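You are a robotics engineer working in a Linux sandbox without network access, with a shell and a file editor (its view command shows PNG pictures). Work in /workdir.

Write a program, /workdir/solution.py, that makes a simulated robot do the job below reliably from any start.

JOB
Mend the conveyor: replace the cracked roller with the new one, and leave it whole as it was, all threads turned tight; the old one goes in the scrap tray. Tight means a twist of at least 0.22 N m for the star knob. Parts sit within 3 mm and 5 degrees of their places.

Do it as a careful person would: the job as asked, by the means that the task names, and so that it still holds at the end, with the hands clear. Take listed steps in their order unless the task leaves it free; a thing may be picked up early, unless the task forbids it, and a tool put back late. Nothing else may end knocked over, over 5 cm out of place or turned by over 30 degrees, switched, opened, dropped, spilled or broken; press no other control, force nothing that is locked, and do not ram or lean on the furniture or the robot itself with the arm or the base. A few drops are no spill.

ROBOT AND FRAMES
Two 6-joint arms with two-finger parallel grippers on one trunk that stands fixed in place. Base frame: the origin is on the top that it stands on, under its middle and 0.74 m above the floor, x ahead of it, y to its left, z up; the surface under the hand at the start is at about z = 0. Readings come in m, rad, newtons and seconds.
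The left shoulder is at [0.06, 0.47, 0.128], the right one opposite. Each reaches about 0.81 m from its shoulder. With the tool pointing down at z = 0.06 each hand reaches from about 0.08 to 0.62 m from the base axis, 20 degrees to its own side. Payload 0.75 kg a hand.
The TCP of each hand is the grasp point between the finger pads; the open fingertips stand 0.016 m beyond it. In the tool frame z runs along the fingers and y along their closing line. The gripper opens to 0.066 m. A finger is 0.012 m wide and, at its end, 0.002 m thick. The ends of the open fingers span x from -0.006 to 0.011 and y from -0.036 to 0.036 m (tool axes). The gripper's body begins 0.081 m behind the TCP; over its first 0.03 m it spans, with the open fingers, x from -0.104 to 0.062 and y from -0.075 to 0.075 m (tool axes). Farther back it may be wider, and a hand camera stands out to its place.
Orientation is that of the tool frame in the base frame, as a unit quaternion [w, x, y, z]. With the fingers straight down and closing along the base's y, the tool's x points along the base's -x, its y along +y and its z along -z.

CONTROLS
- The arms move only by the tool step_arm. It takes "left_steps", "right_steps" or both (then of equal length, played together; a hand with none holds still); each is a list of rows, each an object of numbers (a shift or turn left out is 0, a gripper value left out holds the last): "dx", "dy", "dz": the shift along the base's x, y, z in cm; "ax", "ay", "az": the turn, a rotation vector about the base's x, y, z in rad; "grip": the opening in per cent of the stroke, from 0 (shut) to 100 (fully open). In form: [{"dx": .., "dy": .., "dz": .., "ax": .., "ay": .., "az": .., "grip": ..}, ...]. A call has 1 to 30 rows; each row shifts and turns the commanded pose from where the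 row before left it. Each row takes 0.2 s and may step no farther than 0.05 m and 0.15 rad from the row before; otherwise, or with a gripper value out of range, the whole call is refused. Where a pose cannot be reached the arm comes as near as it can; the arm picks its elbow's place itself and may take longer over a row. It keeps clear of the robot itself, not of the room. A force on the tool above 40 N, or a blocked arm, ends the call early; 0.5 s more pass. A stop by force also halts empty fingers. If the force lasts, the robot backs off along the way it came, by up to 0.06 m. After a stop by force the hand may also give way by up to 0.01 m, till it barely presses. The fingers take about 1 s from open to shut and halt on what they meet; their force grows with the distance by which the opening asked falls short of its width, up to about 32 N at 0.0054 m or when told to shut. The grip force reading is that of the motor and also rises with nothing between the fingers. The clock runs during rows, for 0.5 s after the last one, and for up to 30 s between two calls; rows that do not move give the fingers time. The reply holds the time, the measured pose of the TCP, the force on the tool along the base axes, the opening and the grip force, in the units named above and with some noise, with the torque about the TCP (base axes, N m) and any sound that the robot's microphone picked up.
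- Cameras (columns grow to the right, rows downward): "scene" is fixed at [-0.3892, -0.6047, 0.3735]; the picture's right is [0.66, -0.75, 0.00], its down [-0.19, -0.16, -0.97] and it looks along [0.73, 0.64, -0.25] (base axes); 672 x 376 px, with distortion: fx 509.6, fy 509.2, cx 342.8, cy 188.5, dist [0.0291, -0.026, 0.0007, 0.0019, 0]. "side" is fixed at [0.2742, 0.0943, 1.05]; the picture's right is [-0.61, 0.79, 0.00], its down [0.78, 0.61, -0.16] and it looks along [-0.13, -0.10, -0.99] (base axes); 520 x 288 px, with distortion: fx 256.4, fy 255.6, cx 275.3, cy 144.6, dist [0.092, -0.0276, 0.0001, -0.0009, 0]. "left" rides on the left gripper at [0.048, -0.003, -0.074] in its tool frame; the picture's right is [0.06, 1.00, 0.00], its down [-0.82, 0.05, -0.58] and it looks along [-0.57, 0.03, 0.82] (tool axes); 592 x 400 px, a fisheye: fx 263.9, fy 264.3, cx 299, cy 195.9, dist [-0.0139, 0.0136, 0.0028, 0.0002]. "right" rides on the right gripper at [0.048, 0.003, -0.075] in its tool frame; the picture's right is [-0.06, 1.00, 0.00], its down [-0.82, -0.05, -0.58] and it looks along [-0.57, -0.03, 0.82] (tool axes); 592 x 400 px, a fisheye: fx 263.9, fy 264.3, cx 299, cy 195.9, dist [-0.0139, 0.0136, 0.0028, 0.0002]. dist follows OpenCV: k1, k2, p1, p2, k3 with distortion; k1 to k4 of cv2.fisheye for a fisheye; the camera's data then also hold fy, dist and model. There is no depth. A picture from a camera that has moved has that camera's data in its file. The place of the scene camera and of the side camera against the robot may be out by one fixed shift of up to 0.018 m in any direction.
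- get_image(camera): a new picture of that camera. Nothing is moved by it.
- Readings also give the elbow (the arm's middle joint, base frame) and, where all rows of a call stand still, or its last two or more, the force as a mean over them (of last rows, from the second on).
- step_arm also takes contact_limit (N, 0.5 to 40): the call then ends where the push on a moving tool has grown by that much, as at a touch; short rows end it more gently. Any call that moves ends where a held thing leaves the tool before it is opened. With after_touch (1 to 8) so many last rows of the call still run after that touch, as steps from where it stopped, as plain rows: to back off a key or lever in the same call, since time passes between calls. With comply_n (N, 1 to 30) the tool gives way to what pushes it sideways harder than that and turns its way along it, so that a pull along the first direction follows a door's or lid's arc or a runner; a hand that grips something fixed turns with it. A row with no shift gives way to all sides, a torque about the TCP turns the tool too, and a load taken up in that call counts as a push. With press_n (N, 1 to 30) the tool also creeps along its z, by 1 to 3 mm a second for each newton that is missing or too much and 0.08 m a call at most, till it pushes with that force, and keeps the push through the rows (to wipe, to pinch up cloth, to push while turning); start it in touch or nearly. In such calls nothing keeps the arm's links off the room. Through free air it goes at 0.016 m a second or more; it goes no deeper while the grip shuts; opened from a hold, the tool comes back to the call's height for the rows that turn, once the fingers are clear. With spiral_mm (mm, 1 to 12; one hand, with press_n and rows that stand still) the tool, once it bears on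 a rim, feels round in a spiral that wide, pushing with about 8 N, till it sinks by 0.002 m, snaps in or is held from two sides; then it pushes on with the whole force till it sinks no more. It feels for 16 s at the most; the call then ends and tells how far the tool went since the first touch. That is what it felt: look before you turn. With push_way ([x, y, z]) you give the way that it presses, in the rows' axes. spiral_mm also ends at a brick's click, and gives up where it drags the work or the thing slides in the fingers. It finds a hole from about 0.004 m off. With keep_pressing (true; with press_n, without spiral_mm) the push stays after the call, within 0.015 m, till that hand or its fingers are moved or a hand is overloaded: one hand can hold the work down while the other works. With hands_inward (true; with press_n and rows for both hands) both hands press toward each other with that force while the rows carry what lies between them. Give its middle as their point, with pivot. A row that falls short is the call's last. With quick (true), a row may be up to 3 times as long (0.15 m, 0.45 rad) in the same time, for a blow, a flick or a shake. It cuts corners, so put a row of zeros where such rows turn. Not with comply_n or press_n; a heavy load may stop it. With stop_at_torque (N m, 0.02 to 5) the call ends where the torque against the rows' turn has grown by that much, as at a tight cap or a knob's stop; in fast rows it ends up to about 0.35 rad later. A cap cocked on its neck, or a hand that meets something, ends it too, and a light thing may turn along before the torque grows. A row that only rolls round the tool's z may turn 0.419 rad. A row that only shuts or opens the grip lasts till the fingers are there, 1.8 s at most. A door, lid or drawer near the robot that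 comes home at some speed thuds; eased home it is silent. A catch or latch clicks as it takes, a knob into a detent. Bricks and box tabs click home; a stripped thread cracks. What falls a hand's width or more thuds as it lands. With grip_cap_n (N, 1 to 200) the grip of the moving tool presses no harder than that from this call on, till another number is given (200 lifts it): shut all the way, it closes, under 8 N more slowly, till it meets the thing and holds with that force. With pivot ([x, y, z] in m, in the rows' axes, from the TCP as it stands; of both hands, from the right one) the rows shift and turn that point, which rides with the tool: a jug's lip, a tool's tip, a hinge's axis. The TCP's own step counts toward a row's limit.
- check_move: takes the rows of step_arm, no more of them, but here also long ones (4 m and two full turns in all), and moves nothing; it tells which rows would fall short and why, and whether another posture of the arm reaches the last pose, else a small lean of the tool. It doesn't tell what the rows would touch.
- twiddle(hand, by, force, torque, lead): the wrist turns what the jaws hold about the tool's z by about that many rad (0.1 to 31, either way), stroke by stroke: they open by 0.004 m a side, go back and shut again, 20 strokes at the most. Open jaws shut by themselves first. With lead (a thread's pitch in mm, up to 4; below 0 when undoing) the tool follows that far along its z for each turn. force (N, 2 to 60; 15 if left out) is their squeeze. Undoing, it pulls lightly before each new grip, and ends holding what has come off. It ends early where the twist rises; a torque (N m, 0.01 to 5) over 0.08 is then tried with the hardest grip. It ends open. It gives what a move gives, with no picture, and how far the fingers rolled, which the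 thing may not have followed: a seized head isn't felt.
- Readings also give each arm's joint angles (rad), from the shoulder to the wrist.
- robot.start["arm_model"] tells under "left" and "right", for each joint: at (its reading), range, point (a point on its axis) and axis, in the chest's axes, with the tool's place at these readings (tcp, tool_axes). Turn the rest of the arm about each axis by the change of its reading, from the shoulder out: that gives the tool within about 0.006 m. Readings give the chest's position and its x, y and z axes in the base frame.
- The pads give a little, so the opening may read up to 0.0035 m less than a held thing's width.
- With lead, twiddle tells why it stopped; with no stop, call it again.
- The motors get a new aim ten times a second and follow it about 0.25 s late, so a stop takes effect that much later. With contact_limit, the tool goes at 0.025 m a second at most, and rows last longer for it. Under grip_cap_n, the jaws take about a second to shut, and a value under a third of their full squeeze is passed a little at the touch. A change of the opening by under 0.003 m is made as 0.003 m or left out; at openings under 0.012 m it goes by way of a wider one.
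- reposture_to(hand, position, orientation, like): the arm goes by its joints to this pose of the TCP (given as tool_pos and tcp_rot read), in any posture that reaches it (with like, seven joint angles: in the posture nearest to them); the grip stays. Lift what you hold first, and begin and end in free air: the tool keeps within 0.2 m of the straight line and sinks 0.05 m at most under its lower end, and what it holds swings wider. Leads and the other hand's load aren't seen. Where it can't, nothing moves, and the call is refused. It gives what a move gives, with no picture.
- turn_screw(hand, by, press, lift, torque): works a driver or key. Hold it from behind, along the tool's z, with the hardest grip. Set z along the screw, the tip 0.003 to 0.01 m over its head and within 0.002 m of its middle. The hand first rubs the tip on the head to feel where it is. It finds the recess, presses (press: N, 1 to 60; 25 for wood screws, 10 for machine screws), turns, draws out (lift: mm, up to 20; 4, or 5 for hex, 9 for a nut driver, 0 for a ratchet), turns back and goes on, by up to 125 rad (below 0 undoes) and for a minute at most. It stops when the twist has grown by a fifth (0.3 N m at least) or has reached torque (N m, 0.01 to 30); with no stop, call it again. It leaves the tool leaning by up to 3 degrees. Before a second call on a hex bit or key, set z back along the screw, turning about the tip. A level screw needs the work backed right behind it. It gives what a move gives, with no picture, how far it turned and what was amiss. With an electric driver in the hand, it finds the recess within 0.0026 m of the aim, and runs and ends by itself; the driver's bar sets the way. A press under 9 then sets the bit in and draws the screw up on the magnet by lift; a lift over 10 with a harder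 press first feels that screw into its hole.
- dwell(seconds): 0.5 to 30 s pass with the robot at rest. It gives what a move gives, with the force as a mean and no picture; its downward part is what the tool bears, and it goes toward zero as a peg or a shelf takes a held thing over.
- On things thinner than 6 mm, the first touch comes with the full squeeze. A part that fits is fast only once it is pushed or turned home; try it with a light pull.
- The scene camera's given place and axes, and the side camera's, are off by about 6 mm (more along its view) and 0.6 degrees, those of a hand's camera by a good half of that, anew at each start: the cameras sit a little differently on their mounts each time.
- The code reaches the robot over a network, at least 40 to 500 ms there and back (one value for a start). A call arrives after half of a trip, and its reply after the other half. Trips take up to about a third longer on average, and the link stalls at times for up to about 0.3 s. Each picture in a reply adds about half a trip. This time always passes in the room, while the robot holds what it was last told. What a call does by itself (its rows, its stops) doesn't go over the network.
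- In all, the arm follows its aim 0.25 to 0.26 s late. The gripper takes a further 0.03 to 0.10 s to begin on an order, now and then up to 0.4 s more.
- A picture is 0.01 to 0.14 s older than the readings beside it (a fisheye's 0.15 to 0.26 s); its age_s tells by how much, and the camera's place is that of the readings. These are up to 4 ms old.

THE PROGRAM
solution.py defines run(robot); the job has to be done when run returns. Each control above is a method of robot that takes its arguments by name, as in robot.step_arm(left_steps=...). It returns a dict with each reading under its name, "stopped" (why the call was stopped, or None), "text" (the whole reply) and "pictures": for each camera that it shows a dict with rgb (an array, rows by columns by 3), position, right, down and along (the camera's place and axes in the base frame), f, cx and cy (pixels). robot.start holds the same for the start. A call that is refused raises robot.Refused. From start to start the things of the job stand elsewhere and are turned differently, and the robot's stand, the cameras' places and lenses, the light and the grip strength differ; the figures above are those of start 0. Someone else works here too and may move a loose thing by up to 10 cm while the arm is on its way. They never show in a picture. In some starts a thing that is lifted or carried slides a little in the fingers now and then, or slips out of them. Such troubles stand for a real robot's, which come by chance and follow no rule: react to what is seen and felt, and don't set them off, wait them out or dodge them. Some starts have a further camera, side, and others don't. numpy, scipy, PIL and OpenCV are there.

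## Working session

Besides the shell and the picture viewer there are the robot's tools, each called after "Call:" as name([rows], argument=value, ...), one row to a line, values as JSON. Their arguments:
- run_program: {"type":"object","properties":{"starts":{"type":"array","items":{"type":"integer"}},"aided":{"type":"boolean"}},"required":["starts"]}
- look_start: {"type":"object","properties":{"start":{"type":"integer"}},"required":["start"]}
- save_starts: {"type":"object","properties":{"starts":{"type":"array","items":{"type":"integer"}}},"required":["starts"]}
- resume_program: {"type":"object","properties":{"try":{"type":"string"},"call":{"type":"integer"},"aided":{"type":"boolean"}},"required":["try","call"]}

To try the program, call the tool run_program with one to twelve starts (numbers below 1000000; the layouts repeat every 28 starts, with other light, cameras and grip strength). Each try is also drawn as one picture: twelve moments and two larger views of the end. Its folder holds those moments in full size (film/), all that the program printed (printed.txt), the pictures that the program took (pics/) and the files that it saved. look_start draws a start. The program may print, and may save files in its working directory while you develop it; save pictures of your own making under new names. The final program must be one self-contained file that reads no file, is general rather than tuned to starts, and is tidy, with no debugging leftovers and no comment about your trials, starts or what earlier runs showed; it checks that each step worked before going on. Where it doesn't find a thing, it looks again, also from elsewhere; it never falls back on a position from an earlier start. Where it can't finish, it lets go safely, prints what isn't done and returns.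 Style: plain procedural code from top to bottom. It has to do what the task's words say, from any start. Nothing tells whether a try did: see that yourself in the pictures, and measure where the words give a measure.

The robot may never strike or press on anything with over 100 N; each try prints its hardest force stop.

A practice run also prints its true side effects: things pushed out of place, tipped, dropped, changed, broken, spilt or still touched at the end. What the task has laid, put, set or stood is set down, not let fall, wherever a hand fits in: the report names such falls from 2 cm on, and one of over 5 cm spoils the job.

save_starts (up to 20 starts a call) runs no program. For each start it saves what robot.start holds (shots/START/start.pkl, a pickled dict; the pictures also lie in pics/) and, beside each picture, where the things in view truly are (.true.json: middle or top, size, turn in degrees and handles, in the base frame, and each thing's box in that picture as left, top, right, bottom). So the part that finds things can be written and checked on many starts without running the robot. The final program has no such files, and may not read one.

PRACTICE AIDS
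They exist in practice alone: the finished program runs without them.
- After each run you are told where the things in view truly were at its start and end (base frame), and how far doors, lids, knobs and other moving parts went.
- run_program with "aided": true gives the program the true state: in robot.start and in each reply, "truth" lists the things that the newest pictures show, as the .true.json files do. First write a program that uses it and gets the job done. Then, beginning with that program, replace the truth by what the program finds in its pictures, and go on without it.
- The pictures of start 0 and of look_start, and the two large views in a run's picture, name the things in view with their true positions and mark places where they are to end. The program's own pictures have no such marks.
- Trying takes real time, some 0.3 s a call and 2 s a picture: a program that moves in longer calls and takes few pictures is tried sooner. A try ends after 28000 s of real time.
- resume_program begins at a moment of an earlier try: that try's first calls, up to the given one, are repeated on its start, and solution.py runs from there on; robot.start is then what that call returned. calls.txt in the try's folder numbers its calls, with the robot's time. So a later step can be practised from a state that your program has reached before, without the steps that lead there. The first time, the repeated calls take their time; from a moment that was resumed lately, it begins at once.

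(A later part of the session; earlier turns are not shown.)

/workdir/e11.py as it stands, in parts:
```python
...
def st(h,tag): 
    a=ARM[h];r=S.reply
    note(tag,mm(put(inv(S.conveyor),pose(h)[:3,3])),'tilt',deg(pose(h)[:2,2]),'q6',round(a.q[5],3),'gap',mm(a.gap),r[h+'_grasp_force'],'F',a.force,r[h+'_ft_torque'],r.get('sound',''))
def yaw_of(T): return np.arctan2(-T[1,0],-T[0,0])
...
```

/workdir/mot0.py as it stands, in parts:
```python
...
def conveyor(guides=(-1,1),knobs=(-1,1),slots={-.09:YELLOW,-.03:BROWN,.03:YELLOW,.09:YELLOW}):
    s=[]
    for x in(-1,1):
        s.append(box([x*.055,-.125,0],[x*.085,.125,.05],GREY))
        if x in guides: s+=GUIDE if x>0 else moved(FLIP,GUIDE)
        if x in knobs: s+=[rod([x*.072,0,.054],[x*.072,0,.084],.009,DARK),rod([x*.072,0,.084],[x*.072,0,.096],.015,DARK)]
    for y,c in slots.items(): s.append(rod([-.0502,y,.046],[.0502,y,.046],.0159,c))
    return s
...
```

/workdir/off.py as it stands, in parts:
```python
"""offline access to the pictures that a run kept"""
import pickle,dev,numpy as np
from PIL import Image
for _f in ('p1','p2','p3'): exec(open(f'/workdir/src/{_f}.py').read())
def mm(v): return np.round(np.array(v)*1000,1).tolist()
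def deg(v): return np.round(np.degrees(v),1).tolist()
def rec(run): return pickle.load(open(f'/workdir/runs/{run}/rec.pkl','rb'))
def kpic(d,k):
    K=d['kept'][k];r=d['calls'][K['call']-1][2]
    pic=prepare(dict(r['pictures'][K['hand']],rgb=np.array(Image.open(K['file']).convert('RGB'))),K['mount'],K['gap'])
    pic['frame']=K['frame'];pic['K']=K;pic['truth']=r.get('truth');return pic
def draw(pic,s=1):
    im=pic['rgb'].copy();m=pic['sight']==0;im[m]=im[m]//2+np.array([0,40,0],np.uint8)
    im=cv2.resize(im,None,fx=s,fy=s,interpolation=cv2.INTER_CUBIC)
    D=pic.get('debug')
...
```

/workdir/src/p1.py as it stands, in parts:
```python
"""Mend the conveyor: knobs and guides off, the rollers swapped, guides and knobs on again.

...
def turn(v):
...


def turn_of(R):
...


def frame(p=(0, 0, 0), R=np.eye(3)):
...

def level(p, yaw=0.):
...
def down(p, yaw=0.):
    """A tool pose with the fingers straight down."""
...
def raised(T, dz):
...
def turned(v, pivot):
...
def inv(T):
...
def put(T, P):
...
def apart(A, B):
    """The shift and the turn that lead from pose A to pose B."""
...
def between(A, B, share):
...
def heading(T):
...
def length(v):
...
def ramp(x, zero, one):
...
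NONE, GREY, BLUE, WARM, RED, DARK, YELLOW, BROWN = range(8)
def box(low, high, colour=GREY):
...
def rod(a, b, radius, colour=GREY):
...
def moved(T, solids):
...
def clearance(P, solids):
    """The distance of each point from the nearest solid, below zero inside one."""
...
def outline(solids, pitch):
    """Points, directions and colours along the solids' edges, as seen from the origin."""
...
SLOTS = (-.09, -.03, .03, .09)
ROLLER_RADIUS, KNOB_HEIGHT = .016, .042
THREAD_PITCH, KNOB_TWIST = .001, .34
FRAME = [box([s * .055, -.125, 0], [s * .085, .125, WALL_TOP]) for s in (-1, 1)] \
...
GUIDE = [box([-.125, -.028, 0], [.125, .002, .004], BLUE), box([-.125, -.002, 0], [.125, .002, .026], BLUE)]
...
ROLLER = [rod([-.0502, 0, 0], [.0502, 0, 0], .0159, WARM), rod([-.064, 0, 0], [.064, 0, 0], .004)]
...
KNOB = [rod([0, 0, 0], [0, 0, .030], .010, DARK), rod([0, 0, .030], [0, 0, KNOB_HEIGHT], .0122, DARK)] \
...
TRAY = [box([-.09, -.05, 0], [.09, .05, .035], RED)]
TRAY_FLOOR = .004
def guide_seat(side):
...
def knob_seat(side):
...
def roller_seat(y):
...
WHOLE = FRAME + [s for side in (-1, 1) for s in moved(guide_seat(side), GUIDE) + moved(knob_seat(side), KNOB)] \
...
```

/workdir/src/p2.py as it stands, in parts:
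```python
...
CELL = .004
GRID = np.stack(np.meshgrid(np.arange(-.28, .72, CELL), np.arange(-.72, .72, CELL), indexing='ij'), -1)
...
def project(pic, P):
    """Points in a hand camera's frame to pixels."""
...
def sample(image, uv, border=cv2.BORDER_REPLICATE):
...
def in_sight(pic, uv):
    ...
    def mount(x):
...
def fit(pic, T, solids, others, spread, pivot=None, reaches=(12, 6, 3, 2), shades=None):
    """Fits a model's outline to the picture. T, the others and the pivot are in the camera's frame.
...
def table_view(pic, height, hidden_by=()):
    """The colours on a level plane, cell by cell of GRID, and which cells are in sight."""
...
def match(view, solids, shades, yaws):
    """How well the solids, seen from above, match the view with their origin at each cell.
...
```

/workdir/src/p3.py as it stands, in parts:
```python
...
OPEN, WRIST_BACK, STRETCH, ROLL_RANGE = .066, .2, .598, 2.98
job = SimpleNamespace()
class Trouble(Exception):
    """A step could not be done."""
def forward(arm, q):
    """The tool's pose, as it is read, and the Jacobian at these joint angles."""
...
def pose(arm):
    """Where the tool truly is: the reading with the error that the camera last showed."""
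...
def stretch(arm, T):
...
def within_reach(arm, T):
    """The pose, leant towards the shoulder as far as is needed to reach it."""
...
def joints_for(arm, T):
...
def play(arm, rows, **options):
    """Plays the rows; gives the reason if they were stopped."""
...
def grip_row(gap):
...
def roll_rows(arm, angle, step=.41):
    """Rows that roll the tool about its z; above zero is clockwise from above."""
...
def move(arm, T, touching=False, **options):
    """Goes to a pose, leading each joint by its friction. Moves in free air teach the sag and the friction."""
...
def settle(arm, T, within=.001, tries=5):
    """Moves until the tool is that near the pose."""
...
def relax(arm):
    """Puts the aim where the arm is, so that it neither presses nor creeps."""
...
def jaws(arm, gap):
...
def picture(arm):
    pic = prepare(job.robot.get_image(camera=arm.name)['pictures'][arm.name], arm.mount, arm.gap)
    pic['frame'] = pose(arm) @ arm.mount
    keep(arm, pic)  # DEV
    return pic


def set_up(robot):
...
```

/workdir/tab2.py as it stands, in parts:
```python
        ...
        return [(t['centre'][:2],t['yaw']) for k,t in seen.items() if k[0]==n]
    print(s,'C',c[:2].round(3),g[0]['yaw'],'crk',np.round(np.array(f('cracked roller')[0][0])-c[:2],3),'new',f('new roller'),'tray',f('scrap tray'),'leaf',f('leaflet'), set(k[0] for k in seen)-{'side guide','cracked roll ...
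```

View /workdir/v/a.png

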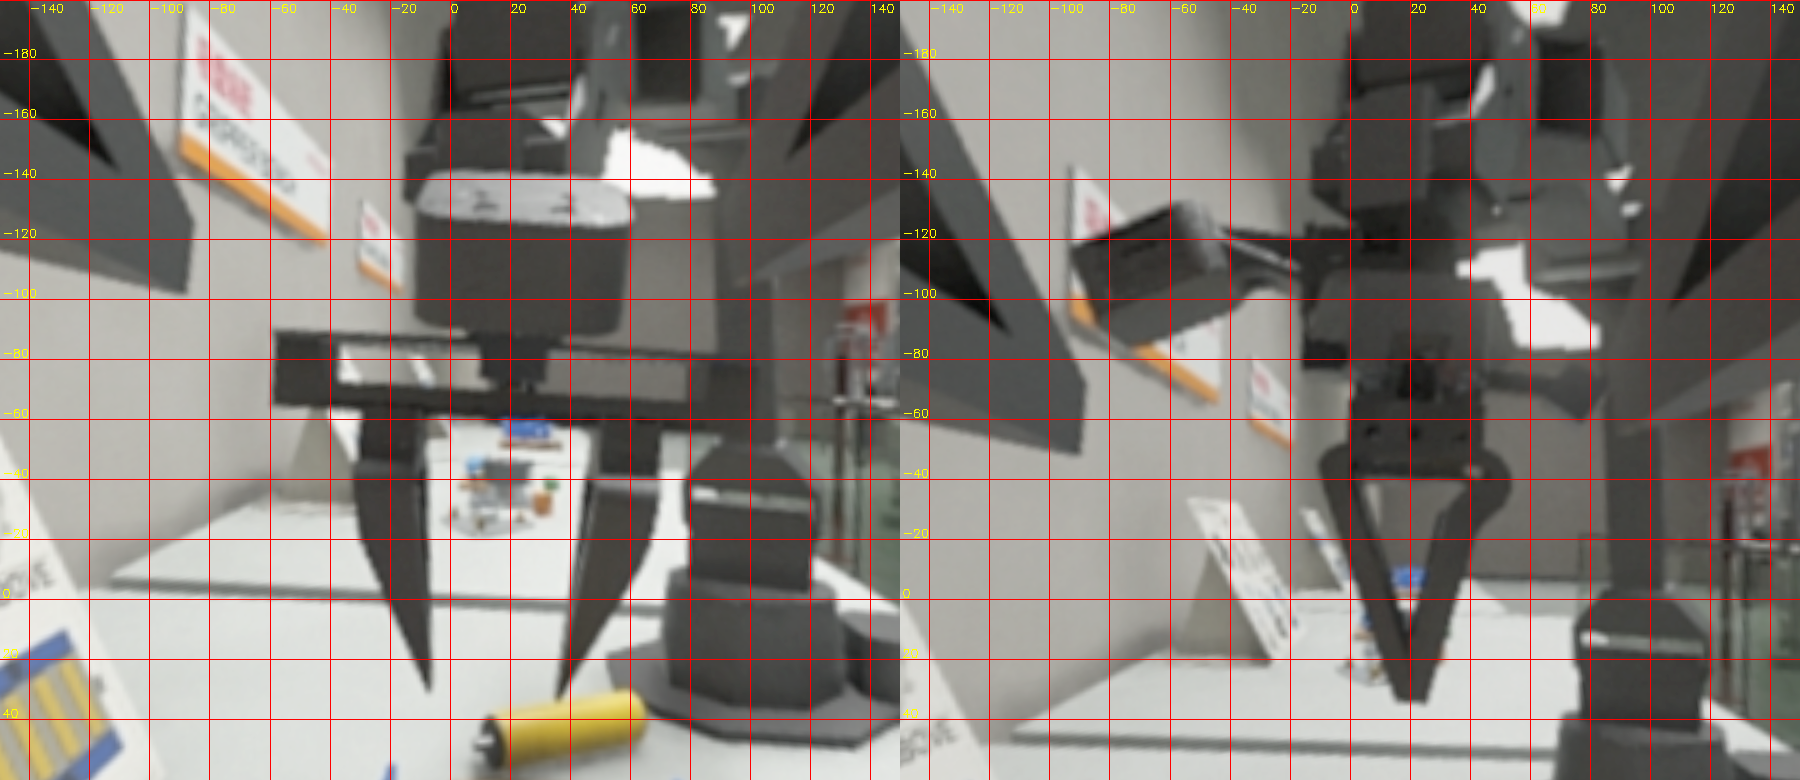

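View /workdir/v/b.png

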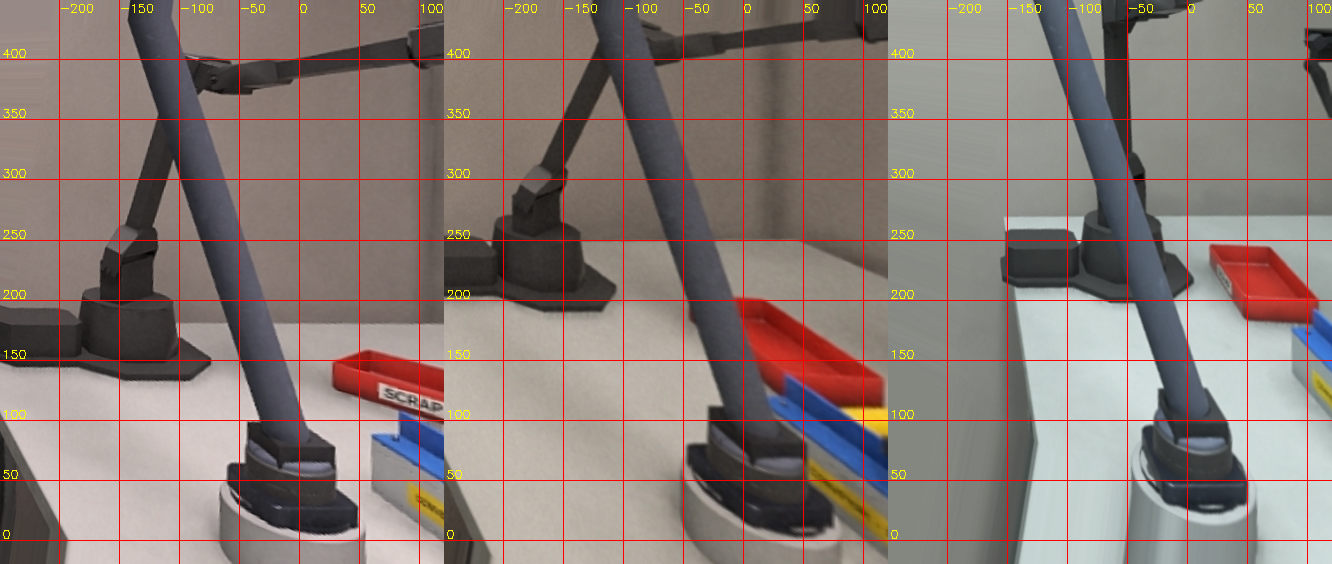

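```bash
cd /workdir/src && cat > p4.py <<'EOF'

# ---------------------------------------------------------------- what is known of the things

TILTS = [(frame(R=turn([a, 0, 0]) @ turn([0, 0, flip])), .2 * abs(a))
         for a in np.radians([0, 7, -7, 14, -14, 21, -21]) for flip in (0, np.pi)]

# Of each kind: its solids and colour; the heights of its origin and of its face when it lies on the table;
# the yaws and twists to try when searching; the turns that leave it the same and the ways to hold it, each with a
# cost; its width in the jaws and the opening to take it; how it may shift in them; the height that clears its seat.
KINDS = {
    'knob': dict(
        solids=KNOB, colour=DARK, rest=0., face=.036, yaws=[0.], twists=np.radians([0, 18, 36, 54]),
        turns=[(level([0, 0, 0], a), 0) for a in np.arange(5) * 2 * np.pi / 5],
        holds=[(down([0, 0, KNOB_HEIGHT + .003], -1.03), 0)], width=.0305, opening=.046,
        shifts=[.003, .003, .003, .06, .06, .3], clear=.010),
    'guide': dict(
        solids=GUIDE, colour=BLUE, rest=0., face=.008, yaws=np.radians(np.arange(0, 180, 5)), twists=[0, np.pi],
        turns=[(np.eye(4), 0)], holds=[(down([0, 0, .029], a), 0) for a in (0, np.pi)], width=.0034, opening=.022,
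        shifts=[.004, .001, .002, .03, .05, .02], clear=.021),
    'roller': dict(
        solids=ROLLER, colour=WARM, rest=ROLLER_RADIUS, face=.02, yaws=np.radians(np.arange(0, 180, 10)), twists=[0],
        turns=TILTS, holds=[(down([x, 0, .007]), 4 * abs(x)) for x in (0, -.015, .015)], width=.031, opening=.043,
        shifts=[.005, .0015, .003, 1e-4, .06, .03], clear=.024),
    'tray': dict(solids=TRAY, colour=RED, rest=0., face=.02, yaws=np.radians(np.arange(0, 180, 10)), twists=[0]),
}

ROBOT = [rod([0, 0, 0], [0, 0, .095], .042), rod([0, 0, .09], [-.15, 0, .56], .02), box([-.26, -.08, .52], [-.06, .08, .7])] \
    + [s for y in (-.47, .47) for s in (rod([.06, y, 0], [.06, y, .025], .11), rod([.06, y, 0], [.06, y, .2], .062),
                                        box([-.15, y - .06, 0], [0, y + .06, .06]))]
TABLE = [box([-2, -2, -1], [2, 2, 0])]


def add_thing(name, kind, seat=None, **changes):
    """state is 'seated' (in the conveyor), 'held' or 'loose'; pose is where it was last seen."""
    thing = SimpleNamespace(**{**KINDS[kind], **changes}, name=name, kind=kind, seat=seat, place=None,
                            state='loose' if seat is None else 'seated', pose=seat)
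    thing.sought = changes.get('sought', thing.colour)
    job.things.append(thing)
    return thing


def conveyor_solids(but=None):
    return moved(job.conveyor, FRAME) \
        + [s for t in job.things if t.state == 'seated' and t is not but for s in moved(t.pose, t.solids)]


def obstacles(but=None):
    return ROBOT + conveyor_solids(but) + [s for t in job.things if t.state == 'loose' and t is not but
                                           and t.pose is not None for s in moved(t.pose, t.solids)]


def hand_points(gap):
    """Points on the outside of the hand, in the tool frame."""
    depths = np.linspace(-.017, .072, 13)
    marks = [-.017, .005, .028, .05, .072]
    fingers = [[np.interp(d, marks, xs), side * (gap / 2 + np.interp(d, marks, [.002, .012, .021, .025, .025])), -d]
               for d in depths for side in (-1, 1)
               for xs in ([-.004, -.01, -.018, -.028, -.02], [.01, .016, .024, .032, .025])]
    blocks = [([-.022, .025], np.linspace(-.078, .078, 7), [-.072, -.1]), ([.064], [-.012, .012], [-.07, -.09]),
              ([-.106, -.08, -.055], [-.028, 0, .028], [-.1, -.125, -.15]), ([-.035, .035], [-.035, .035], [-.15, -.2])]
    return np.vstack([fingers] + [np.stack(np.meshgrid(*b), -1).reshape(-1, 3) for b in blocks])


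def surface_points(thing):
    return outline(moved(frame([0, 0, -1]), thing.solids), .015)[0] + [0, 0, 1]


# ---------------------------------------------------------------- looking

def fit_in_room(pic, T, solids, others, spread, **options):
    """fit, with poses in the base frame."""
    C = inv(pic['frame'])
    T, count, share = fit(pic, C @ T, solids, moved(C, others), np.array(spread), **options)
    return pic['frame'] @ T, count, share


def locate_hand(arm, pic, but=None):
    """Corrects the arm's readings by the conveyor in its picture."""
    solids = moved(inv(job.conveyor), conveyor_solids(but))
    others = [s for t in job.things if t.state == 'held' for s in moved(pose(arm) @ t.in_hand, t.solids)]
    others += moved(but.pose, but.solids) if but and but.state != 'held' else []
    for spread, reaches in (([.004] * 3 + [.015] * 3, (12, 6, 3, 2)), ([.01] * 3 + [.04] * 3, (30, 15, 7, 3, 2))):
        T, count, share = fit_in_room(pic, job.conveyor, solids, others, spread, reaches=reaches,
                                      pivot=inv(arm.mount)[:3, 3], shades=[BLUE, WARM])
        if count >= 30 and share > .55:
            take_error(arm, pic, T)
            note('locate', arm.name, count, round(share, 2), mm(arm.shift), deg(turn_of(arm.tilt)), 'at', mm(put(inv(job.conveyor), pose(arm)[:3, 3])))  # DEV
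            return
        note('locate FAILED', count, round(share, 2))  # DEV
    raise Trouble('the conveyor is not seen where it should be')


def take_error(arm, pic, seen_at):
    pic['frame'] = job.conveyor @ inv(seen_at) @ pic['frame']
    true = pic['frame'] @ inv(arm.mount)
    arm.shift, arm.tilt = true[:3, 3] - pic['read'][:3, 3], true[:3, :3] @ pic['read'][:3, :3].T


def measure(pic, thing, T, shift=.006, twists=(0,)):
    """Fits a thing that lies near this pose. Gives its pose and how well it is seen, from 0 to 1."""
    middle = np.mean([F[:3, 3] for _, F, _, _ in thing.solids], 0)
    spread = [shift, shift, .004, .02, .02, .3 if thing.kind == 'knob' else .1]
    best = T, 0
    for twist in twists:
        start = T @ turned([0, 0, twist], middle * (thing.kind == 'guide') * 2)
        found, count, share = fit_in_room(pic, start, thing.solids, obstacles(thing), spread,
                                          pivot=put(inv(pic['frame']) @ start, middle))
        best = max(best, (found, share * ramp(count, 8, 24)), key=lambda pair: pair[1])
    return best


def spot(pics, thing):
    """Searches these pictures for a loose thing, nearest to where it was first. Tells whether it was found."""
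    local = put(inv(job.conveyor), np.dstack([GRID, 0 * GRID[..., 0]]))
    cost = np.where((abs(local[..., 1]) < .62) & (abs(local[..., 0]) < .42), 0., 9.)
    if thing.pose is not None:
        cost += np.minimum(length(GRID - thing.pose[:2, 3]), .25)
    guesses = []
    for pic in pics:
        view = table_view(pic, thing.face, obstacles(thing))[0]
        scores, yaws = match(view, thing.solids, {thing.colour: thing.sought}, thing.yaws)
        for _ in range(3):
            cell = np.unravel_index((scores - cost).argmax(), scores.shape)
            if scores[cell] > .2:
                guesses.append((scores[cell] - cost[cell], pic, level(np.r_[GRID[cell], thing.rest], yaws[cell])))
            scores[length(GRID - GRID[cell]) < .04] = 0
    for score, pic, T in sorted(guesses, key=lambda guess: -guess[0])[:5]:
        T, quality = measure(pic, thing, T, .01, thing.twists)
        note('spot', thing.name, round(score, 2), round(quality, 2), mm(T[:3, 3]), deg(heading(T)))  # DEV
        if quality > .5:
            thing.pose = level(T[:3, 3], heading(T))
            return True
    return False


def look_round(arm, x=.17, y=.2):
    """Three pictures from above that cover the table on the arm's side and in the middle."""
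    use(arm)
    jaws(arm, OPEN)
    pics = []
    for pitch in (.3, -.15, -.6):
        T = frame(R=turn([0, -pitch, 0])) @ down([0, 0, 0])
        T = frame(np.array([x, y * arm.side, .38]) - put(T, arm.mount[:3, 3])) @ T
        if pics:
            move(arm, T)
        else:
            travel(arm, T)
        pics.append(picture(arm))
    return pics


VIEWPOINTS = ((.17, .2), (.24, .08), (.12, .27))


def search(arm, thing):
    for x, y in VIEWPOINTS:
        if spot(look_round(arm, x, y), thing):
            return
    raise Trouble(f'the {thing.name} is not found')


def find_conveyor(arm, pics):
    """Finds the conveyor in the pictures and corrects the arm by it. Tells whether it was found."""
    guesses = []
    for pic in pics:
        scores, yaws = match(table_view(pic, .055)[0], WHOLE, {BLUE: BLUE, WARM: WARM}, np.radians(range(-90, 90, 6)))
        cell = np.unravel_index(scores.argmax(), scores.shape)
        guesses.append((scores[cell], pic, level(np.r_[GRID[cell], 0], yaws[cell])))
    best = 0, None, None
    for score, pic, T in sorted(guesses, key=lambda guess: -guess[0])[:2]:
        T, count, share = fit_in_room(pic, T, WHOLE, [], [.015] * 3 + [.06] * 3, shades=[BLUE, WARM])
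        note('conveyor', arm.name, round(score, 2), count, round(share, 2), mm(T[:3, 3]), deg(turn_of(T[:3, :3])))  # DEV
        if score > .2 and share > .6 and count > max(150, best[0]):
            best = count, pic, T
    _, pic, T = best
    if pic is None:
        return False
    if job.conveyor is None:
        upright = turned(np.cross(T[:3, 2], [0, 0, 1]), pic['read'][:3, 3]) @ T
        job.conveyor = level(upright[:3, 3] * [1, 1, 0], heading(upright))
    take_error(arm, pic, T)
    note('error', arm.name, mm(arm.shift), deg(turn_of(arm.tilt)), mm(job.conveyor[:3, 3]), deg(heading(job.conveyor)))  # DEV
    for pic in pics:
        pic['frame'] = frame(pic['read'][:3, 3] + arm.shift, arm.tilt @ pic['read'][:3, :3]) @ arm.mount
    return True


def cracked_slot(pics):
    """The slot whose roller is brown rather than yellow."""
    hues = []
    for y in SLOTS:
        P = put(job.conveyor, [[x, y + side, .059] for x in np.linspace(-.03, .03, 15) for side in (-.005, 0, .005)])
        rgb = []
        for pic in pics:
            uv = project(pic, put(inv(pic['frame']), P))
            rgb.append(sample(pic['image'], uv)[in_sight(pic, uv)])
        r, g, b = np.vstack(rgb).T
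        warm = r > 1.2 * b + 5
        hues.append(np.median((r - g)[warm] / (r - b)[warm]) if warm.sum() > 15 else np.nan)
    note('hues', np.round(hues, 2))  # DEV
    if np.isnan(hues).any() or np.diff(np.sort(hues))[-1] < .06:
        return None
    return SLOTS[np.argmax(hues)]


def survey():
    """Finds the conveyor, its cracked roller and the bare parts of the table. Gives the slot and the pictures."""
    pics, job.bare = [], np.zeros(GRID.shape[:2], bool)
    for arm in job.arms.values():
        for x, y in VIEWPOINTS:
            more = look_round(arm, x, y)
            if find_conveyor(arm, more):
                pics += more
                break
        else:
            raise Trouble('the conveyor is not found')
    for pic in pics:
        view, seen = table_view(pic, .008)
        job.bare |= seen & (cv2.blur(view[..., [BLUE, WARM, RED]].max(-1), (3, 3)) < .15)
    for x, y in VIEWPOINTS[1:]:
        if cracked_slot(pics) is None:
            pics += look_round(job.active, x, y)
    if cracked_slot(pics) is None:
        raise Trouble('no roller is seen to be cracked')
    return cracked_slot(pics), pics


# ---------------------------------------------------------------- planning the hands' ways

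def held_thing():
    return next((t for t in job.things if t.state == 'held'), None)


def backed(T, distance):
    return T @ frame([0, 0, -distance])


def roll_at(arm, q):
    """The wrist's roll, clockwise from above, from the middle of its range."""
    T, J = forward(arm, q)
    return q[5] * np.sign(J[3:, 5] @ T[:3, 2])


def choose(arm, options, gap, thing):
    """The index of the best of (tool pose, cost): clear of things, within reach and with little turning."""
    poses = np.array([T for T, _ in options])
    P = np.einsum('nij,pj->npi', poses[:, :3, :3], hand_points(gap)) + poses[:, None, :3, 3]
    room = np.minimum(clearance(P, obstacles(thing)).min(1) - .002, P[..., 2].min(1) + .001)
    costs = [cost + 25 * max(0, .004 - r) + 12 * max(0, stretch(arm, raised(T, .03)) - .58)
             + .004 * length(apart(pose(arm), T)[3:]) for (T, cost), r in zip(options, room)]
    for i in np.argsort(costs):
        if abs(joints_for(arm, poses[i])[5]) < ROLL_RANGE - .2:
            note('choose', i, 'of', len(options), 'room', mm(room[i]), 'stretch', mm(stretch(arm, poses[i])), 'lean', deg(poses[i][:2, 2]))  # DEV
            return i
    raise Trouble(f'no way is found to hold the {thing.name}')


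def travel(arm, T):
    """Goes up, across and down to a pose, as low as keeps the hand and its load clear of everything."""
    thing, here = held_thing(), pose(arm)
    P = hand_points(arm.gap)
    if thing:
        P = np.vstack([P, put(thing.in_hand, surface_points(thing))])
    solids = obstacles(thing) + TABLE if job.conveyor is not None else ROBOT + TABLE
    ahead = max(here[0, 3], T[0, 3])
    best = None
    for height in np.arange(.06, .25, .015):
        A, B = (raised(F, max(0, height - F[2, 3])) for F in (here, T))
        detours = [[frame(np.r_[x, F[1:3, 3]], F[:3, :3])] for x in (ahead, ahead + .07) for F in (A, B)]
        for via in [[]] + detours:
            way = [A] + via + [B]
            poses = [between(F, G, s) for F, G in zip(way, way[1:]) for s in np.linspace(0, 1, 12)]
            room = clearance(np.array([put(F, P) for F in poses]), solids).min()
            merit = min(room, .016) - .01 * height - .001 * len(via)
            if best is None or merit > best[0]:
                best = merit, way, room
            if room > .016:
                break
        if best[2] > .016:
            break
    note('travel', arm.name, 'room', mm(best[2]), [mm(F[:3, 3]) for F in best[1]])  # DEV
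    for F in best[1] + [T]:
        d = apart(pose(arm), within_reach(arm, F))
        if length(d[:3]) > .005 or length(d[3:]) > .03:
            stopped = move(arm, F, step=.025 if thing else .035)
            check_hold(arm)
            if stopped:
                raise Trouble(f'the {arm.name} hand was stopped on its way')


def park(arm):
    travel(arm, down([.25, .38 * arm.side, .24]))


def use(arm):
    """Only one hand is over the work at a time."""
    if job.active is not arm:
        park(job.active)
        job.active = arm


def nearer_arm(poses):
    return min(job.arms.values(), key=lambda arm: max(length(T[:2, 3] - arm.shoulder[:2]) for T in poses))


def choose_place(arm, thing):
    """Reserves a bare place on the table for a part, with room round it for the hand."""
    start = level([0, 0, thing.rest], heading(thing.seat))
    cells = GRID[::4, ::4].reshape(-1, 2)
    local, reach = put(inv(job.conveyor), np.c_[cells, 0 * cells[:, 0]]), length(cells - arm.shoulder[:2])
    cells = cells[(local[:, 0] > -.35) & (local[:, 0] < .07) & (abs(local[:, 1]) < .45) & (reach > .21) & (reach < .54)]
    P = put(start, surface_points(thing))[::3] + np.c_[cells, 0 * cells[:, 0]][:, None]
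    solids = obstacles(thing) + [s for t in job.things if t.place is not None and t is not thing
                                 for s in moved(t.place, t.solids)]
    index = np.clip(np.round((P[..., :2] - GRID[0, 0]) / CELL).astype(int), 0, np.array(GRID.shape[:2]) - 1)
    bare = cv2.distanceTransform(job.bare.astype(np.uint8), cv2.DIST_L2, 3)[index[..., 0], index[..., 1]] * CELL
    hand = np.min([clearance(np.c_[cells, np.full(len(cells), z)], solids) - r
                   for z, r in ((.05, .03), (.11, .065), (.17, .1), (.27, .1))], 0)
    room = np.min([clearance(P, solids).min(1), bare.min(1) + .005, hand + .015], 0)
    best = (np.minimum(room, .045) - .02 * length(cells - thing.seat[:2, 3])).argmax()
    note('place', thing.name, mm(cells[best]), 'room', mm(room[best]))  # DEV
    if room[best] < .01:
        raise Trouble(f'there is no room to lay the {thing.name}')
    thing.place = frame(np.r_[cells[best], 0]) @ start


# ---------------------------------------------------------------- taking and laying

def holds(arm, thing):
    return max(.0015, thing.width - .006) < arm.gap < thing.width + .006


def check_hold(arm):
    thing = held_thing()
    if thing and not holds(arm, thing):
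        T = pose(arm) @ thing.in_hand
        thing.state, thing.pose = 'loose', level(np.r_[T[:2, 3], thing.rest], heading(T))
        raise Trouble(f'the {thing.name} has left the fingers')


def measure_held(arm, pic, thing):
    """Sees how the thing lies in the fingers."""
    T, best = inv(arm.mount) @ thing.in_hand, (None, 0, 0)
    middle = put(inv(arm.mount), [.003, 0, .01])
    for twist in (thing.twists if thing.kind == 'knob' else [0]):
        for reaches in ((8, 4, 2, 2), (24, 12, 6, 3, 2)):
            found = fit(pic, T @ level([0, 0, 0], twist), thing.solids, moved(inv(pic['frame']), obstacles(thing)),
                        np.array(thing.shifts) * (reaches[0] / 8) ** .5, middle, reaches)
            best = max(best, found, key=lambda f: f[1])
            if found[2] > .5:
                break
    note('held', thing.name, best[1], round(best[2], 2), mm(apart(thing.in_hand, arm.mount @ (T if best[0] is None else best[0]))[:3]), deg(apart(thing.in_hand, arm.mount @ (T if best[0] is None else best[0]))[3:]))  # DEV
    if best[1] >= 15 and best[2] > .35:
        thing.in_hand = arm.mount @ best[0]


def plan_hold(arm, thing):
    """Chooses how to hold the thing where it lies; gives the tool's pose."""
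    ways = [(S, H, a + b) for S, a in thing.turns for H, b in thing.holds]
    S, H, _ = ways[choose(arm, [(thing.pose @ S @ H, cost) for S, H, cost in ways], thing.opening, thing)]
    thing.turn, thing.in_hand = S, inv(H)
    return thing.pose @ S @ H


def find(arm, thing):
    """Brings the open hand over a loose thing and sees exactly where it is now."""
    jaws(arm, OPEN)
    for _ in range(5):
        before = thing.pose
        travel(arm, backed(plan_hold(arm, thing), .085))
        pic = picture(arm)
        T, quality = measure(pic, thing, before, twists=thing.twists if thing.kind == 'knob' else [0])
        note('look', thing.name, round(quality, 2), mm(apart(before, T)[:3]), deg(apart(before, T)[3:]), mm(T[2, 3]))  # DEV
        if quality > .6:
            thing.pose = level(T[:3, 3], heading(T))
            return
        if not spot([pic], thing):
            search(arm, thing)
    raise Trouble(f'the {thing.name} is not seen clearly')


def grasp(arm, thing):
    """Takes a thing from its seat or from wherever it lies."""
    use(arm)
    if thing.state == 'loose':
        find(arm, thing)
    jaws(arm, thing.opening)
    T = plan_hold(arm, thing)
    travel(arm, backed(T, .045))
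    pic = picture(arm)
    if thing.state == 'seated':
        locate_hand(arm, pic)
    else:
        T, quality = measure(pic, thing, thing.pose, .004)
        note('near', thing.name, round(quality, 2), mm(apart(thing.pose, T)[:3]), deg(apart(thing.pose, T)[3:]))  # DEV
        if quality < .45:
            raise Trouble(f'the {thing.name} is no longer where it was seen')
        thing.pose = level(T[:3, 3], heading(T))
    T = thing.pose @ thing.turn @ inv(thing.in_hand)
    settle(arm, backed(T, .027), .0015, 3)
    move(arm, T, step=.008, contact_limit=25)
    settle(arm, T, .0012, 3)
    if length(apart(pose(arm), T)[:3]) > .005:
        raise Trouble(f'the fingers do not get round the {thing.name}')
    thing.in_hand = inv(pose(arm)) @ thing.pose @ thing.turn
    jaws(arm, max(0, thing.width - .01))
    note('grasped', thing.name, mm(arm.gap), job.reply[arm.name + '_grasp_force'])  # DEV
    if not holds(arm, thing):
        raise Trouble(f'the {thing.name} is not in the fingers')
    thing.state = 'held'
    lift(arm, thing.clear)


def lift(arm, height):
    move(arm, raised(pose(arm), height), touching=True, step=.008)
    check_hold(arm)


def lower(arm, T, beyond):
    """Steps down to a pose, and that far beyond it, until the load bears. Gives the height left above the pose."""
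    aim, free = pose(arm)[2, 3] - T[2, 3], None
    while aim > -beyond:
        aim -= .004
        stopped = move(arm, raised(T, aim), touching=True, step=.005)
        check_hold(arm)
        left = pose(arm)[2, 3] - T[2, 3]
        free = arm.force[2] if free is None else min(free, arm.force[2])
        note('  lower', mm(aim), mm(apart(T, pose(arm))[:3]), arm.force)  # DEV
        if stopped or left - aim > .007 or (left - aim > .002 and arm.force[2] > free + 6):
            break
    return left


def let_go(arm, thing, state):
    relax(arm)
    thing.state, thing.pose = state, pose(arm) @ thing.in_hand
    jaws(arm, thing.opening)
    move(arm, backed(pose(arm), .045), touching=True, step=.012)


def aim_load(arm, thing, target):
    """The pose to give the held thing at a target, among those that come to the same."""
    ways = [(target @ S @ inv(thing.in_hand), cost) for S, cost in thing.turns]
    return target @ thing.turns[choose(arm, ways, thing.opening, thing)][0]


def set_down(arm, thing, target):
    target = aim_load(arm, thing, target)
    travel(arm, raised(target, .045) @ inv(thing.in_hand))
    measure_held(arm, picture(arm), thing)
    settle(arm, raised(target, .013) @ inv(thing.in_hand), .003, 2)
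    left = lower(arm, target @ inv(thing.in_hand), .02)
    note('laid', thing.name, mm(left))  # DEV
    let_go(arm, thing, 'loose')
    thing.pose = level(np.r_[thing.pose[:2, 3], target[2, 3]], heading(thing.pose))


def lay_aside(arm, thing):
    if thing.place is None:
        choose_place(arm, thing)
    set_down(arm, thing, thing.place)


def bring_home(arm, thing, target):
    """Lowers the held thing onto or into its seat; where it stays too high, tries a little to the side."""
    for x, y in ((0, 0), (0, 0), (.0015, 0), (-.0015, 0), (0, .002), (0, -.002)):
        aside = frame(job.conveyor[:3, :3] @ [x, y, 0]) @ target
        travel_near = raised(aside, thing.clear) @ inv(thing.in_hand)
        settle(arm, travel_near, .002, 3)
        pic = picture(arm)
        locate_hand(arm, pic)
        measure_held(arm, pic, thing)
        T = aside @ inv(thing.in_hand)
        settle(arm, raised(T, thing.clear), .0006)
        left = lower(arm, T, .004)
        note('home', thing.name, mm(left), mm(apart(target, pose(arm) @ thing.in_hand)[:3]))  # DEV
        if left < .0028:
            return
        lift(arm, thing.clear - left)
    raise Trouble(f'the {thing.name} does not go into its seat')


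def approach_seat(arm, thing, target):
    travel(arm, raised(target, thing.clear + .02) @ inv(thing.in_hand))
    pic = picture(arm)
    locate_hand(arm, pic)
    measure_held(arm, pic, thing)


def sits_home(arm, thing):
    """Looks whether a part that was let go sits in its seat."""
    jaws(arm, OPEN)
    pic = picture(arm)
    locate_hand(arm, pic, thing)
    T, quality = measure(pic, thing, thing.seat, .003, thing.twists if thing.kind == 'knob' else [0])
    off = apart(thing.seat, T)
    note('check', thing.name, round(quality, 2), mm(off[:3]), deg(off[3:]))  # DEV
    if quality > .45 and length(off[:2]) < .003 and abs(off[2]) < .003:
        thing.pose = thing.seat
        return True
    thing.pose = T
    return False


# ---------------------------------------------------------------- the knobs

HALF_STROKE, THREAD_LENGTH = 2.8, .0065


def along_guide(arm, p):
    """Of the two tool poses here whose camera looks along the guide, the one wound back farther."""
    poses = [down(p, heading(job.conveyor) + a) for a in (-np.pi / 2, np.pi / 2)]
    rolls = [roll_at(arm, joints_for(arm, T)) for T in poses]
    return poses[np.argmin([r if abs(r) < ROLL_RANGE - .2 else 9 for r in rolls])]


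def wind_to(arm, knob, roll):
    """Opens, rolls the wrist to this angle and centres the fingers on the knob's head."""
    play(arm, [grip_row(knob.opening)] + roll_rows(arm, roll - roll_at(arm, arm.q)))
    T = down(put(knob.pose, [0, 0, KNOB_HEIGHT + .003]), heading(pose(arm)) + np.pi)
    if pose(arm)[2, 3] > T[2, 3] + .015:
        settle(arm, raised(T, .02), .0015, 3)
        move(arm, T, step=.008, contact_limit=25)
    settle(arm, T, .0014, 3)
    if length(apart(pose(arm), T)[:3]) > .005:
        raise Trouble(f'the fingers do not get round the {knob.name}')
    jaws(arm, knob.width - .01)
    if not holds(arm, knob):
        raise Trouble(f'the {knob.name} is not in the fingers')


def turn_knob(arm, knob, angle, step=.41, **options):
    """Turns the knob, clockwise above zero, and follows its height on the thread."""
    before = roll_at(arm, arm.q)
    stopped = play(arm, roll_rows(arm, angle, step), **options)
    rise = knob.pose[2, 3] - knob.seat[2, 3] - (roll_at(arm, arm.q) - before) * THREAD_PITCH / (2 * np.pi)
    knob.pose = raised(knob.seat, np.clip(rise, 0, THREAD_LENGTH))
    note('turned', round(roll_at(arm, arm.q) - before, 2), 'rise', mm(rise), mm(put(inv(knob.seat), pose(arm)[:3, 3])), 'gap', mm(arm.gap), 'twist', round(arm.twist, 2), arm.force)  # DEV
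    return stopped


def reach_knob(arm, knob):
    use(arm)
    jaws(arm, OPEN)
    travel(arm, along_guide(arm, put(knob.seat, [0, 0, KNOB_HEIGHT + .05])))
    locate_hand(arm, picture(arm))


def unscrew(arm, knob):
    """Turns the knob until a light pull shows that it is free, and lifts it off."""
    reach_knob(arm, knob)
    for _ in range(12):
        wind_to(arm, knob, HALF_STROKE)
        turn_knob(arm, knob, -2 * HALF_STROKE)
        if knob.pose[2, 3] > knob.seat[2, 3] + THREAD_LENGTH - .0005:
            before = pose(arm)
            move(arm, raised(before, .004), touching=True)
            note('pull', mm(pose(arm)[2, 3] - before[2, 3]), arm.force)  # DEV
            if pose(arm)[2, 3] > before[2, 3] + .0022:
                knob.state, knob.in_hand = 'held', inv(knob.holds[0][0])
                lift(arm, .014)
                return
            relax(arm)
    raise Trouble(f'the {knob.name} does not come off')


def screw_down(arm, knob):
    """Runs the gripped knob down its thread, slowly near the end, and tightens it."""
    for _ in range(14):
        room = HALF_STROKE - roll_at(arm, arm.q)
        if room < .8:
            wind_to(arm, knob, -HALF_STROKE)
            room = 2 * HALF_STROKE
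        far = knob.pose[2, 3] - knob.seat[2, 3] - room * THREAD_PITCH / (2 * np.pi) > .001
        if turn_knob(arm, knob, room, .41 if far else .2, stop_at_torque=.13):
            if roll_at(arm, arm.q) > HALF_STROKE - .7:
                wind_to(arm, knob, 0.)
            for _ in range(14):
                turn_knob(arm, knob, .05)
                if arm.twist > KNOB_TWIST:
                    return
    raise Trouble(f'the {knob.name} does not get tight')


# ---------------------------------------------------------------- the steps of the job

def take_off(arm, thing):
    if thing.state == 'loose':
        return find(arm, thing)
    if thing.kind == 'knob':
        unscrew(arm, thing)
    else:
        grasp(arm, thing)
    lay_aside(arm, thing)


def put_in(arm, thing):
    grasp(arm, thing)
    target = aim_load(arm, thing, thing.seat)
    approach_seat(arm, thing, target)
    bring_home(arm, thing, target)
    let_go(arm, thing, 'seated')
    if not sits_home(arm, thing):
        raise Trouble(f'the {thing.name} does not sit right')


def put_on_knob(arm, knob):
    if knob.state == 'seated':
        unscrew(arm, knob)
    else:
        grasp(arm, knob)
    start = raised(knob.seat, THREAD_LENGTH + .0005)
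    T = along_guide(arm, put(start, [0, 0, KNOB_HEIGHT + .003]))
    target = level(start[:3, 3], heading(T @ knob.in_hand))
    approach_seat(arm, knob, target)
    target = level(start[:3, 3], heading(T @ knob.in_hand))
    bring_home(arm, knob, target)
    knob.state, knob.pose = 'seated', raised(knob.seat, THREAD_LENGTH)
    screw_down(arm, knob)
    jaws(arm, knob.opening)
    move(arm, raised(pose(arm), .045), touching=True, step=.012)
    travel(arm, along_guide(arm, put(knob.seat, [0, 0, KNOB_HEIGHT + .05])))
    if not sits_home(arm, knob):
        raise Trouble(f'the {knob.name} is tight before it is down')


def see_tray(arm, tray):
    """Looks from above where the tray is now."""
    for _ in range(3):
        pic = picture(arm)
        T, quality = measure(pic, tray, tray.pose, .01)
        note('tray', round(quality, 2), mm(apart(tray.pose, T)[:3]), deg(apart(tray.pose, T)[3:]))  # DEV
        if quality > .5:
            tray.pose = level(T[:3, 3] * [1, 1, 0], heading(T))
            return True
        return False


def scrap(arm, roller, tray):
    grasp(arm, roller)
    for _ in range(3):
        target = aim_load(arm, roller, raised(tray.pose, TRAY_FLOOR + ROLLER_RADIUS))
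        travel(arm, raised(target, .11) @ inv(roller.in_hand))
        pic = picture(arm)
        T, quality = measure(pic, tray, tray.pose, .01)
        note('tray', round(quality, 2), mm(apart(tray.pose, T)[:3]), deg(apart(tray.pose, T)[3:]))  # DEV
        if quality > .5:
            tray.pose = level(T[:3, 3] * [1, 1, 0], heading(T))
            break
        spot([pic], tray)
    else:
        raise Trouble('the scrap tray is not seen where it was')
    set_down(arm, roller, raised(tray.pose, TRAY_FLOOR + ROLLER_RADIUS))


def free_hand(arm):
    """Lays down what the hand holds, opens it and draws it back."""
    thing = held_thing()
    if thing and holds(arm, thing):
        lift(arm, .03)
        lay_aside(arm, thing)
    else:
        check_hold(arm)
        jaws(arm, min(OPEN, arm.gap + .014))
        move(arm, backed(pose(arm), .05), touching=True, step=.012)


def persist(step, arm, *things):
    """Does a step, and begins it anew after a trouble."""
    for _ in range(4):
        try:
            note('=====', step.__name__, things[0].name, arm.name)  # DEV
            return step(arm, *things)
        except Trouble as trouble:
            note('TROUBLE', trouble)  # DEV
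            last = trouble
        try:
            free_hand(arm)
        except Trouble as trouble:
            note('TROUBLE', trouble)  # DEV
            last = trouble
    raise last


def run(robot):
    set_up(robot)
    job.conveyor, job.things, job.active = None, [], job.arms['right']
    slot, pics = survey()
    knobs = [add_thing(f'{name} knob', 'knob', job.conveyor @ knob_seat(side)) for name, side in (('near', -1), ('far', 1))]
    guides = [add_thing(f'{name} guide', 'guide', job.conveyor @ guide_seat(side)) for name, side in (('near', -1), ('far', 1))]
    rollers = {y: add_thing('roller', 'roller', job.conveyor @ roller_seat(y)) for y in SLOTS}
    old = rollers[slot]
    old.name = 'cracked roller'
    old.holds = [(frame([x, 0, 0], turn([0, b, 0])) @ down([0, 0, .007]), 2 * abs(x) + .1 * abs(b))
                 for x in (0, -.02, .02) for b in np.radians([0, 12, -12, 24, -24, 34, -34])]
    new, tray = add_thing('new roller', 'roller', sought=YELLOW), add_thing('scrap tray', 'tray')
    new.seat = old.seat
    for thing in (new, tray):
        if not spot(pics, thing):
            raise Trouble(f'the {thing.name} is not found')
    fitter = nearer_arm([k.seat for k in knobs])
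    for thing in guides + knobs:
        choose_place(fitter, thing)
    for thing in knobs + guides:
        persist(take_off, fitter, thing)
    persist(scrap, nearer_arm([tray.pose]), old, tray)
    persist(put_in, nearer_arm([new.pose, new.seat]), new)
    for guide in guides[::-1]:
        persist(put_in, fitter, guide)
    for knob in knobs[::-1]:
        persist(put_on_knob, fitter, knob)
    park(job.active)
EOF
python3 - <<'EOF'
s=open('p3.py').read()
s=s.replace("    pic['frame'] = pose(arm) @ arm.mount\n","    pic['frame'], pic['read'] = pose(arm) @ arm.mount, arm.read\n")
open('p3.py','w').write(s)
EOF
cd .. && sed -i "s/for _f in ('p1','p2','p3')/for _f in ('p1','p2','p3','p4')/; s/pic\['frame'\]=K\['frame'\];/pic['frame']=K['frame'];pic['read']=K['read'];/" off.py && cat > t10.py <<'EOF'
exec(open('off.py').read())
import sys,glob,time
def note(*a): print('   ',*a) if V else 0
V=len(sys.argv)>1
for run in (sys.argv[1:] or sorted(f[5:] for f in glob.glob('runs/016_*'))):
    d=rec(run);t=time.time()
    set_up(SimpleNamespace(start=d['start']));job.conveyor=None;job.things=[];job.bare=np.zeros(GRID.shape[:2],bool)
    pics=[kpic(d,k) for k in range(6)]
    ok=[find_conveyor(job.arms[h],p) for h,p in(('right',pics[:3]),('left',pics[3:]))]
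    for pic in pics:
        view, seen = table_view(pic, .008)
        job.bare |= seen & (cv2.blur(view[..., [BLUE, WARM, RED]].max(-1), (3, 3)) < .15)
    slot=cracked_slot(pics)
    knobs = [add_thing(f'{name} knob', 'knob', job.conveyor @ knob_seat(side)) for name, side in (('near', -1), ('far', 1))]
    guides = [add_thing(f'{name} guide', 'guide', job.conveyor @ guide_seat(side)) for name, side in (('near', -1), ('far', 1))]
    rollers = {y: add_thing('roller', 'roller', job.conveyor @ roller_seat(y)) for y in SLOTS}
    new, tray = add_thing('new roller', 'roller', sought=YELLOW), add_thing('scrap tray', 'tray')
    f=[spot(pics,x) for x in(new,tray)]
    tr={x['name']:x for c in d['calls'] for x in c[2].get('truth',[])}
    C=np.array(tr['cracked roller']['centre'])+[0,.03,-.046]
    def err(x): return mm(put(inv(job.conveyor),x.pose[:3,3])+C-tr[x.name]['centre']) if x.pose is not None else None
    fitter = nearer_arm([k.seat for k in knobs])
    for x in guides+knobs: choose_place(fitter,x)
    print(run,ok,slot,'conv',mm(job.conveyor[:2,3]-C[:2]),deg(heading(job.conveyor)),'new',err(new),'tray',err(tray),fitter.name,[x.place[:2,3].round(2).tolist() for x in guides+knobs],round(time.time()-t,1))
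EOF
python3 t10.py; python3 t10.py 016_start3 016_start15
```

```text
016_start0 [True, True] -0.03 conv [5.1, -9.4] 0.0 new [0.1, -1.8, -1.0] tray [0.4, -2.7, -24.4] right [[-0.02, -0.21], [0.07, -0.18], [0.28, -0.4], [0.15, -0.26]] 7.0
016_start1 [True, True] -0.03 conv [-2.2, -2.4] -0.6 new [3.3, -2.2, -0.9] tray [-2.2, 9.5, -29.6] right [[0.1, -0.19], [-0.06, -0.21], [0.14, 0.06], [0.34, -0.43]] 6.8
016_start11 [True, True] -0.03 conv [3.7, 3.3] 0.7 new [2.6, 3.4, -0.8] tray [0.9, 2.9, -21.0] right [[-0.02, -0.21], [0.04, -0.19], [0.25, -0.32], [0.12, -0.22]] 6.8
016_start12 [True, True] -0.03 conv [-1.8, -12.1] -3.1 new [1.1, -0.3, -0.6] tray [-4.0, 2.6, -23.8] right [[0.14, -0.11], [0.36, -0.54], [0.17, -0.29], [0.3, -0.45]] 6.8
016_start15 [True, True] -0.03 conv [-10.4, -1.4] 2.1 new [4.6, 7.7, -1.6] tray [-0.8, 2.8, -19.7] right [[0.12, -0.18], [-0.04, -0.21], [0.04, -0.22], [0.34, -0.38]] 7.4
016_start16 [True, False] -0.03 conv [6.8, 6.9] -0.7 new [0.8, 9.9, -0.2] tray [2.0, 3.7, -18.2] right [[-0.04, -0.21], [0.02, -0.19], [-0.12, -0.19], [0.25, -0.34]] 6.7
016_start2 [True, True] -0.03 conv [-1.6, 2.0] 2.2 new [3.7, -3.3, -1.7] tray [0.1, 4.7, -22.1] right [[-0.02, -0.21], [0.31, -0.51], [0.06, -0.14], [0.07, -0.26]] 8.1
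016_start21 [True, True] -0.03 conv [-3.7, -2.0] 1.0 new None tray [2.4, 6.0, -26.1] right [[-0.02, -0.21], [-0.12, -0.19], [0.02, -0.14], [0.02, -0.21]] 8.1
016_start26 [True, True] -0.03 conv [-11.2, 1.6] 3.9 new [-6.1, 27.4, -3.0] tray [4.1, 5.3, -23.7] left [[0.15, 0.16], [0.04, 0.19], [0.15, -0.03], [0.25, 0.3]] 6.6
016_start3 [True, True] -0.03 conv [7.5, 0.5] -5.0 new [-0.9, -17.6, 0.7] tray [4.9, -4.5, -20.6] right [[-0.06, -0.21], [0.23, -0.34], [0.01, -0.18], [0.04, -0.13]] 6.2
016_start5 [True, True] -0.03 conv [-2.5, -6.2] -0.7 new [-0.4, -2.0, -0.1] tray [4.9, -7.2, -34.2] right [[-0.01, -0.21], [0.02, -0.21], [-0.09, -0.19], [0.1, 0.06]] 6.5
016_start7 [True, True] -0.03 conv [2.7, 3.5] 0.9 new [2.4, 6.1, -1.9] tray [1.9, 4.4, -22.6] left [[-0.04, 0.21], [0.02, 0.19], [-0.12, 0.34], [-0.12, 0.21]] 6.8
    mount left [41.3, -5.5, -63.1] 0.9655172413793104
    mount right [42.5, -0.2, -71.7] 0.9137931034482759
    conveyor right 0.6 615 0.83 [170.6, -61.6, 3.6] [1.3, 3.2, -5.0]
    conveyor right 0.44 445 0.79 [172.6, -76.4, 2.6] [-0.9, 2.4, -4.5]
    error right [-0.0, 0.0, 1.7] [-1.5, -3.1, 0.0] [187.5, -69.5, -0.0] -5.0
    conveyor left 0.5 489 0.85 [157.1, -91.4, 16.2] [-3.2, 2.3, -0.5]
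    conveyor left 0.34 304 0.65 [160.7, -101.5, 15.9] [-4.8, 1.2, 0.9]
    error left [39.9, 0.8, 1.5] [3.1, -2.4, -4.5] [187.5, -69.5, -0.0] -5.0
    hues [0.17 0.38 0.15 0.15]
    spot new roller 0.78 0.92 [30.3, -260.0, 16.7] 14.1
    spot scrap tray 0.89 0.96 [275.1, 184.3, -2.6] 106.1
    place near guide [-56.0, -208.0] room 27.9
    place far guide [232.0, -336.0] room 10.8
    place near knob [8.0, -176.0] room 45.2
    place far knob [40.0, -128.0] room 26.7
016_start3 [True, True] -0.03 conv [7.5, 0.5] -5.0 new [-0.9, -17.6, 0.7] tray [4.9, -4.5, -20.6] right [[-0.06, -0.21], [0.23, -0.34], [0.01, -0.18], [0.04, -0.13]] 7.5
    mount left [46.2, -2.0, -68.7] 1.0
    mount right [46.0, 0.9, -72.9] 0.9827586206896551
    conveyor right 0.7 679 0.93 [251.3, -16.4, -0.3] [1.0, 3.3, 2.1]
    conveyor right 0.38 390 0.94 [250.4, -26.5, -6.8] [-0.4, 4.0, 1.8]
    error right [-0.0, 0.0, 0.5] [-0.9, -3.4, 0.0] [269.6, -21.4, -0.0] 2.1
    conveyor left 0.55 545 0.97 [297.8, -14.7, -4.1] [-0.5, 1.2, 4.2]
    conveyor left 0.51 496 0.97 [294.6, -2.4, -8.0] [1.8, 1.3, 4.4]
    error left [-27.3, -7.4, 4.6] [0.5, -1.2, -2.1] [269.6, -21.4, -0.0] 2.1
    hues [0.01 0.36 0.01 0.01]
    spot new roller 0.93 0.92 [256.0, -313.4, 14.4] 166.9
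    spot scrap tray 0.81 0.79 [286.5, 313.3, -1.7] 125.6
    place near guide [120.0, -176.0] room 45.4
    place far guide [-40.0, -208.0] room 43.7
    place near knob [40.0, -224.0] room 43.7
    place far knob [344.0, -384.0] room 46.6
016_start15 [True, True] -0.03 conv [-10.4, -1.4] 2.1 new [4.6, 7.7, -1.6] tray [-0.8, 2.8, -19.7] right [[0.12, -0.18], [-0.04, -0.21], [0.04, -0.22], [0.34, -0.38]] 8.2
```

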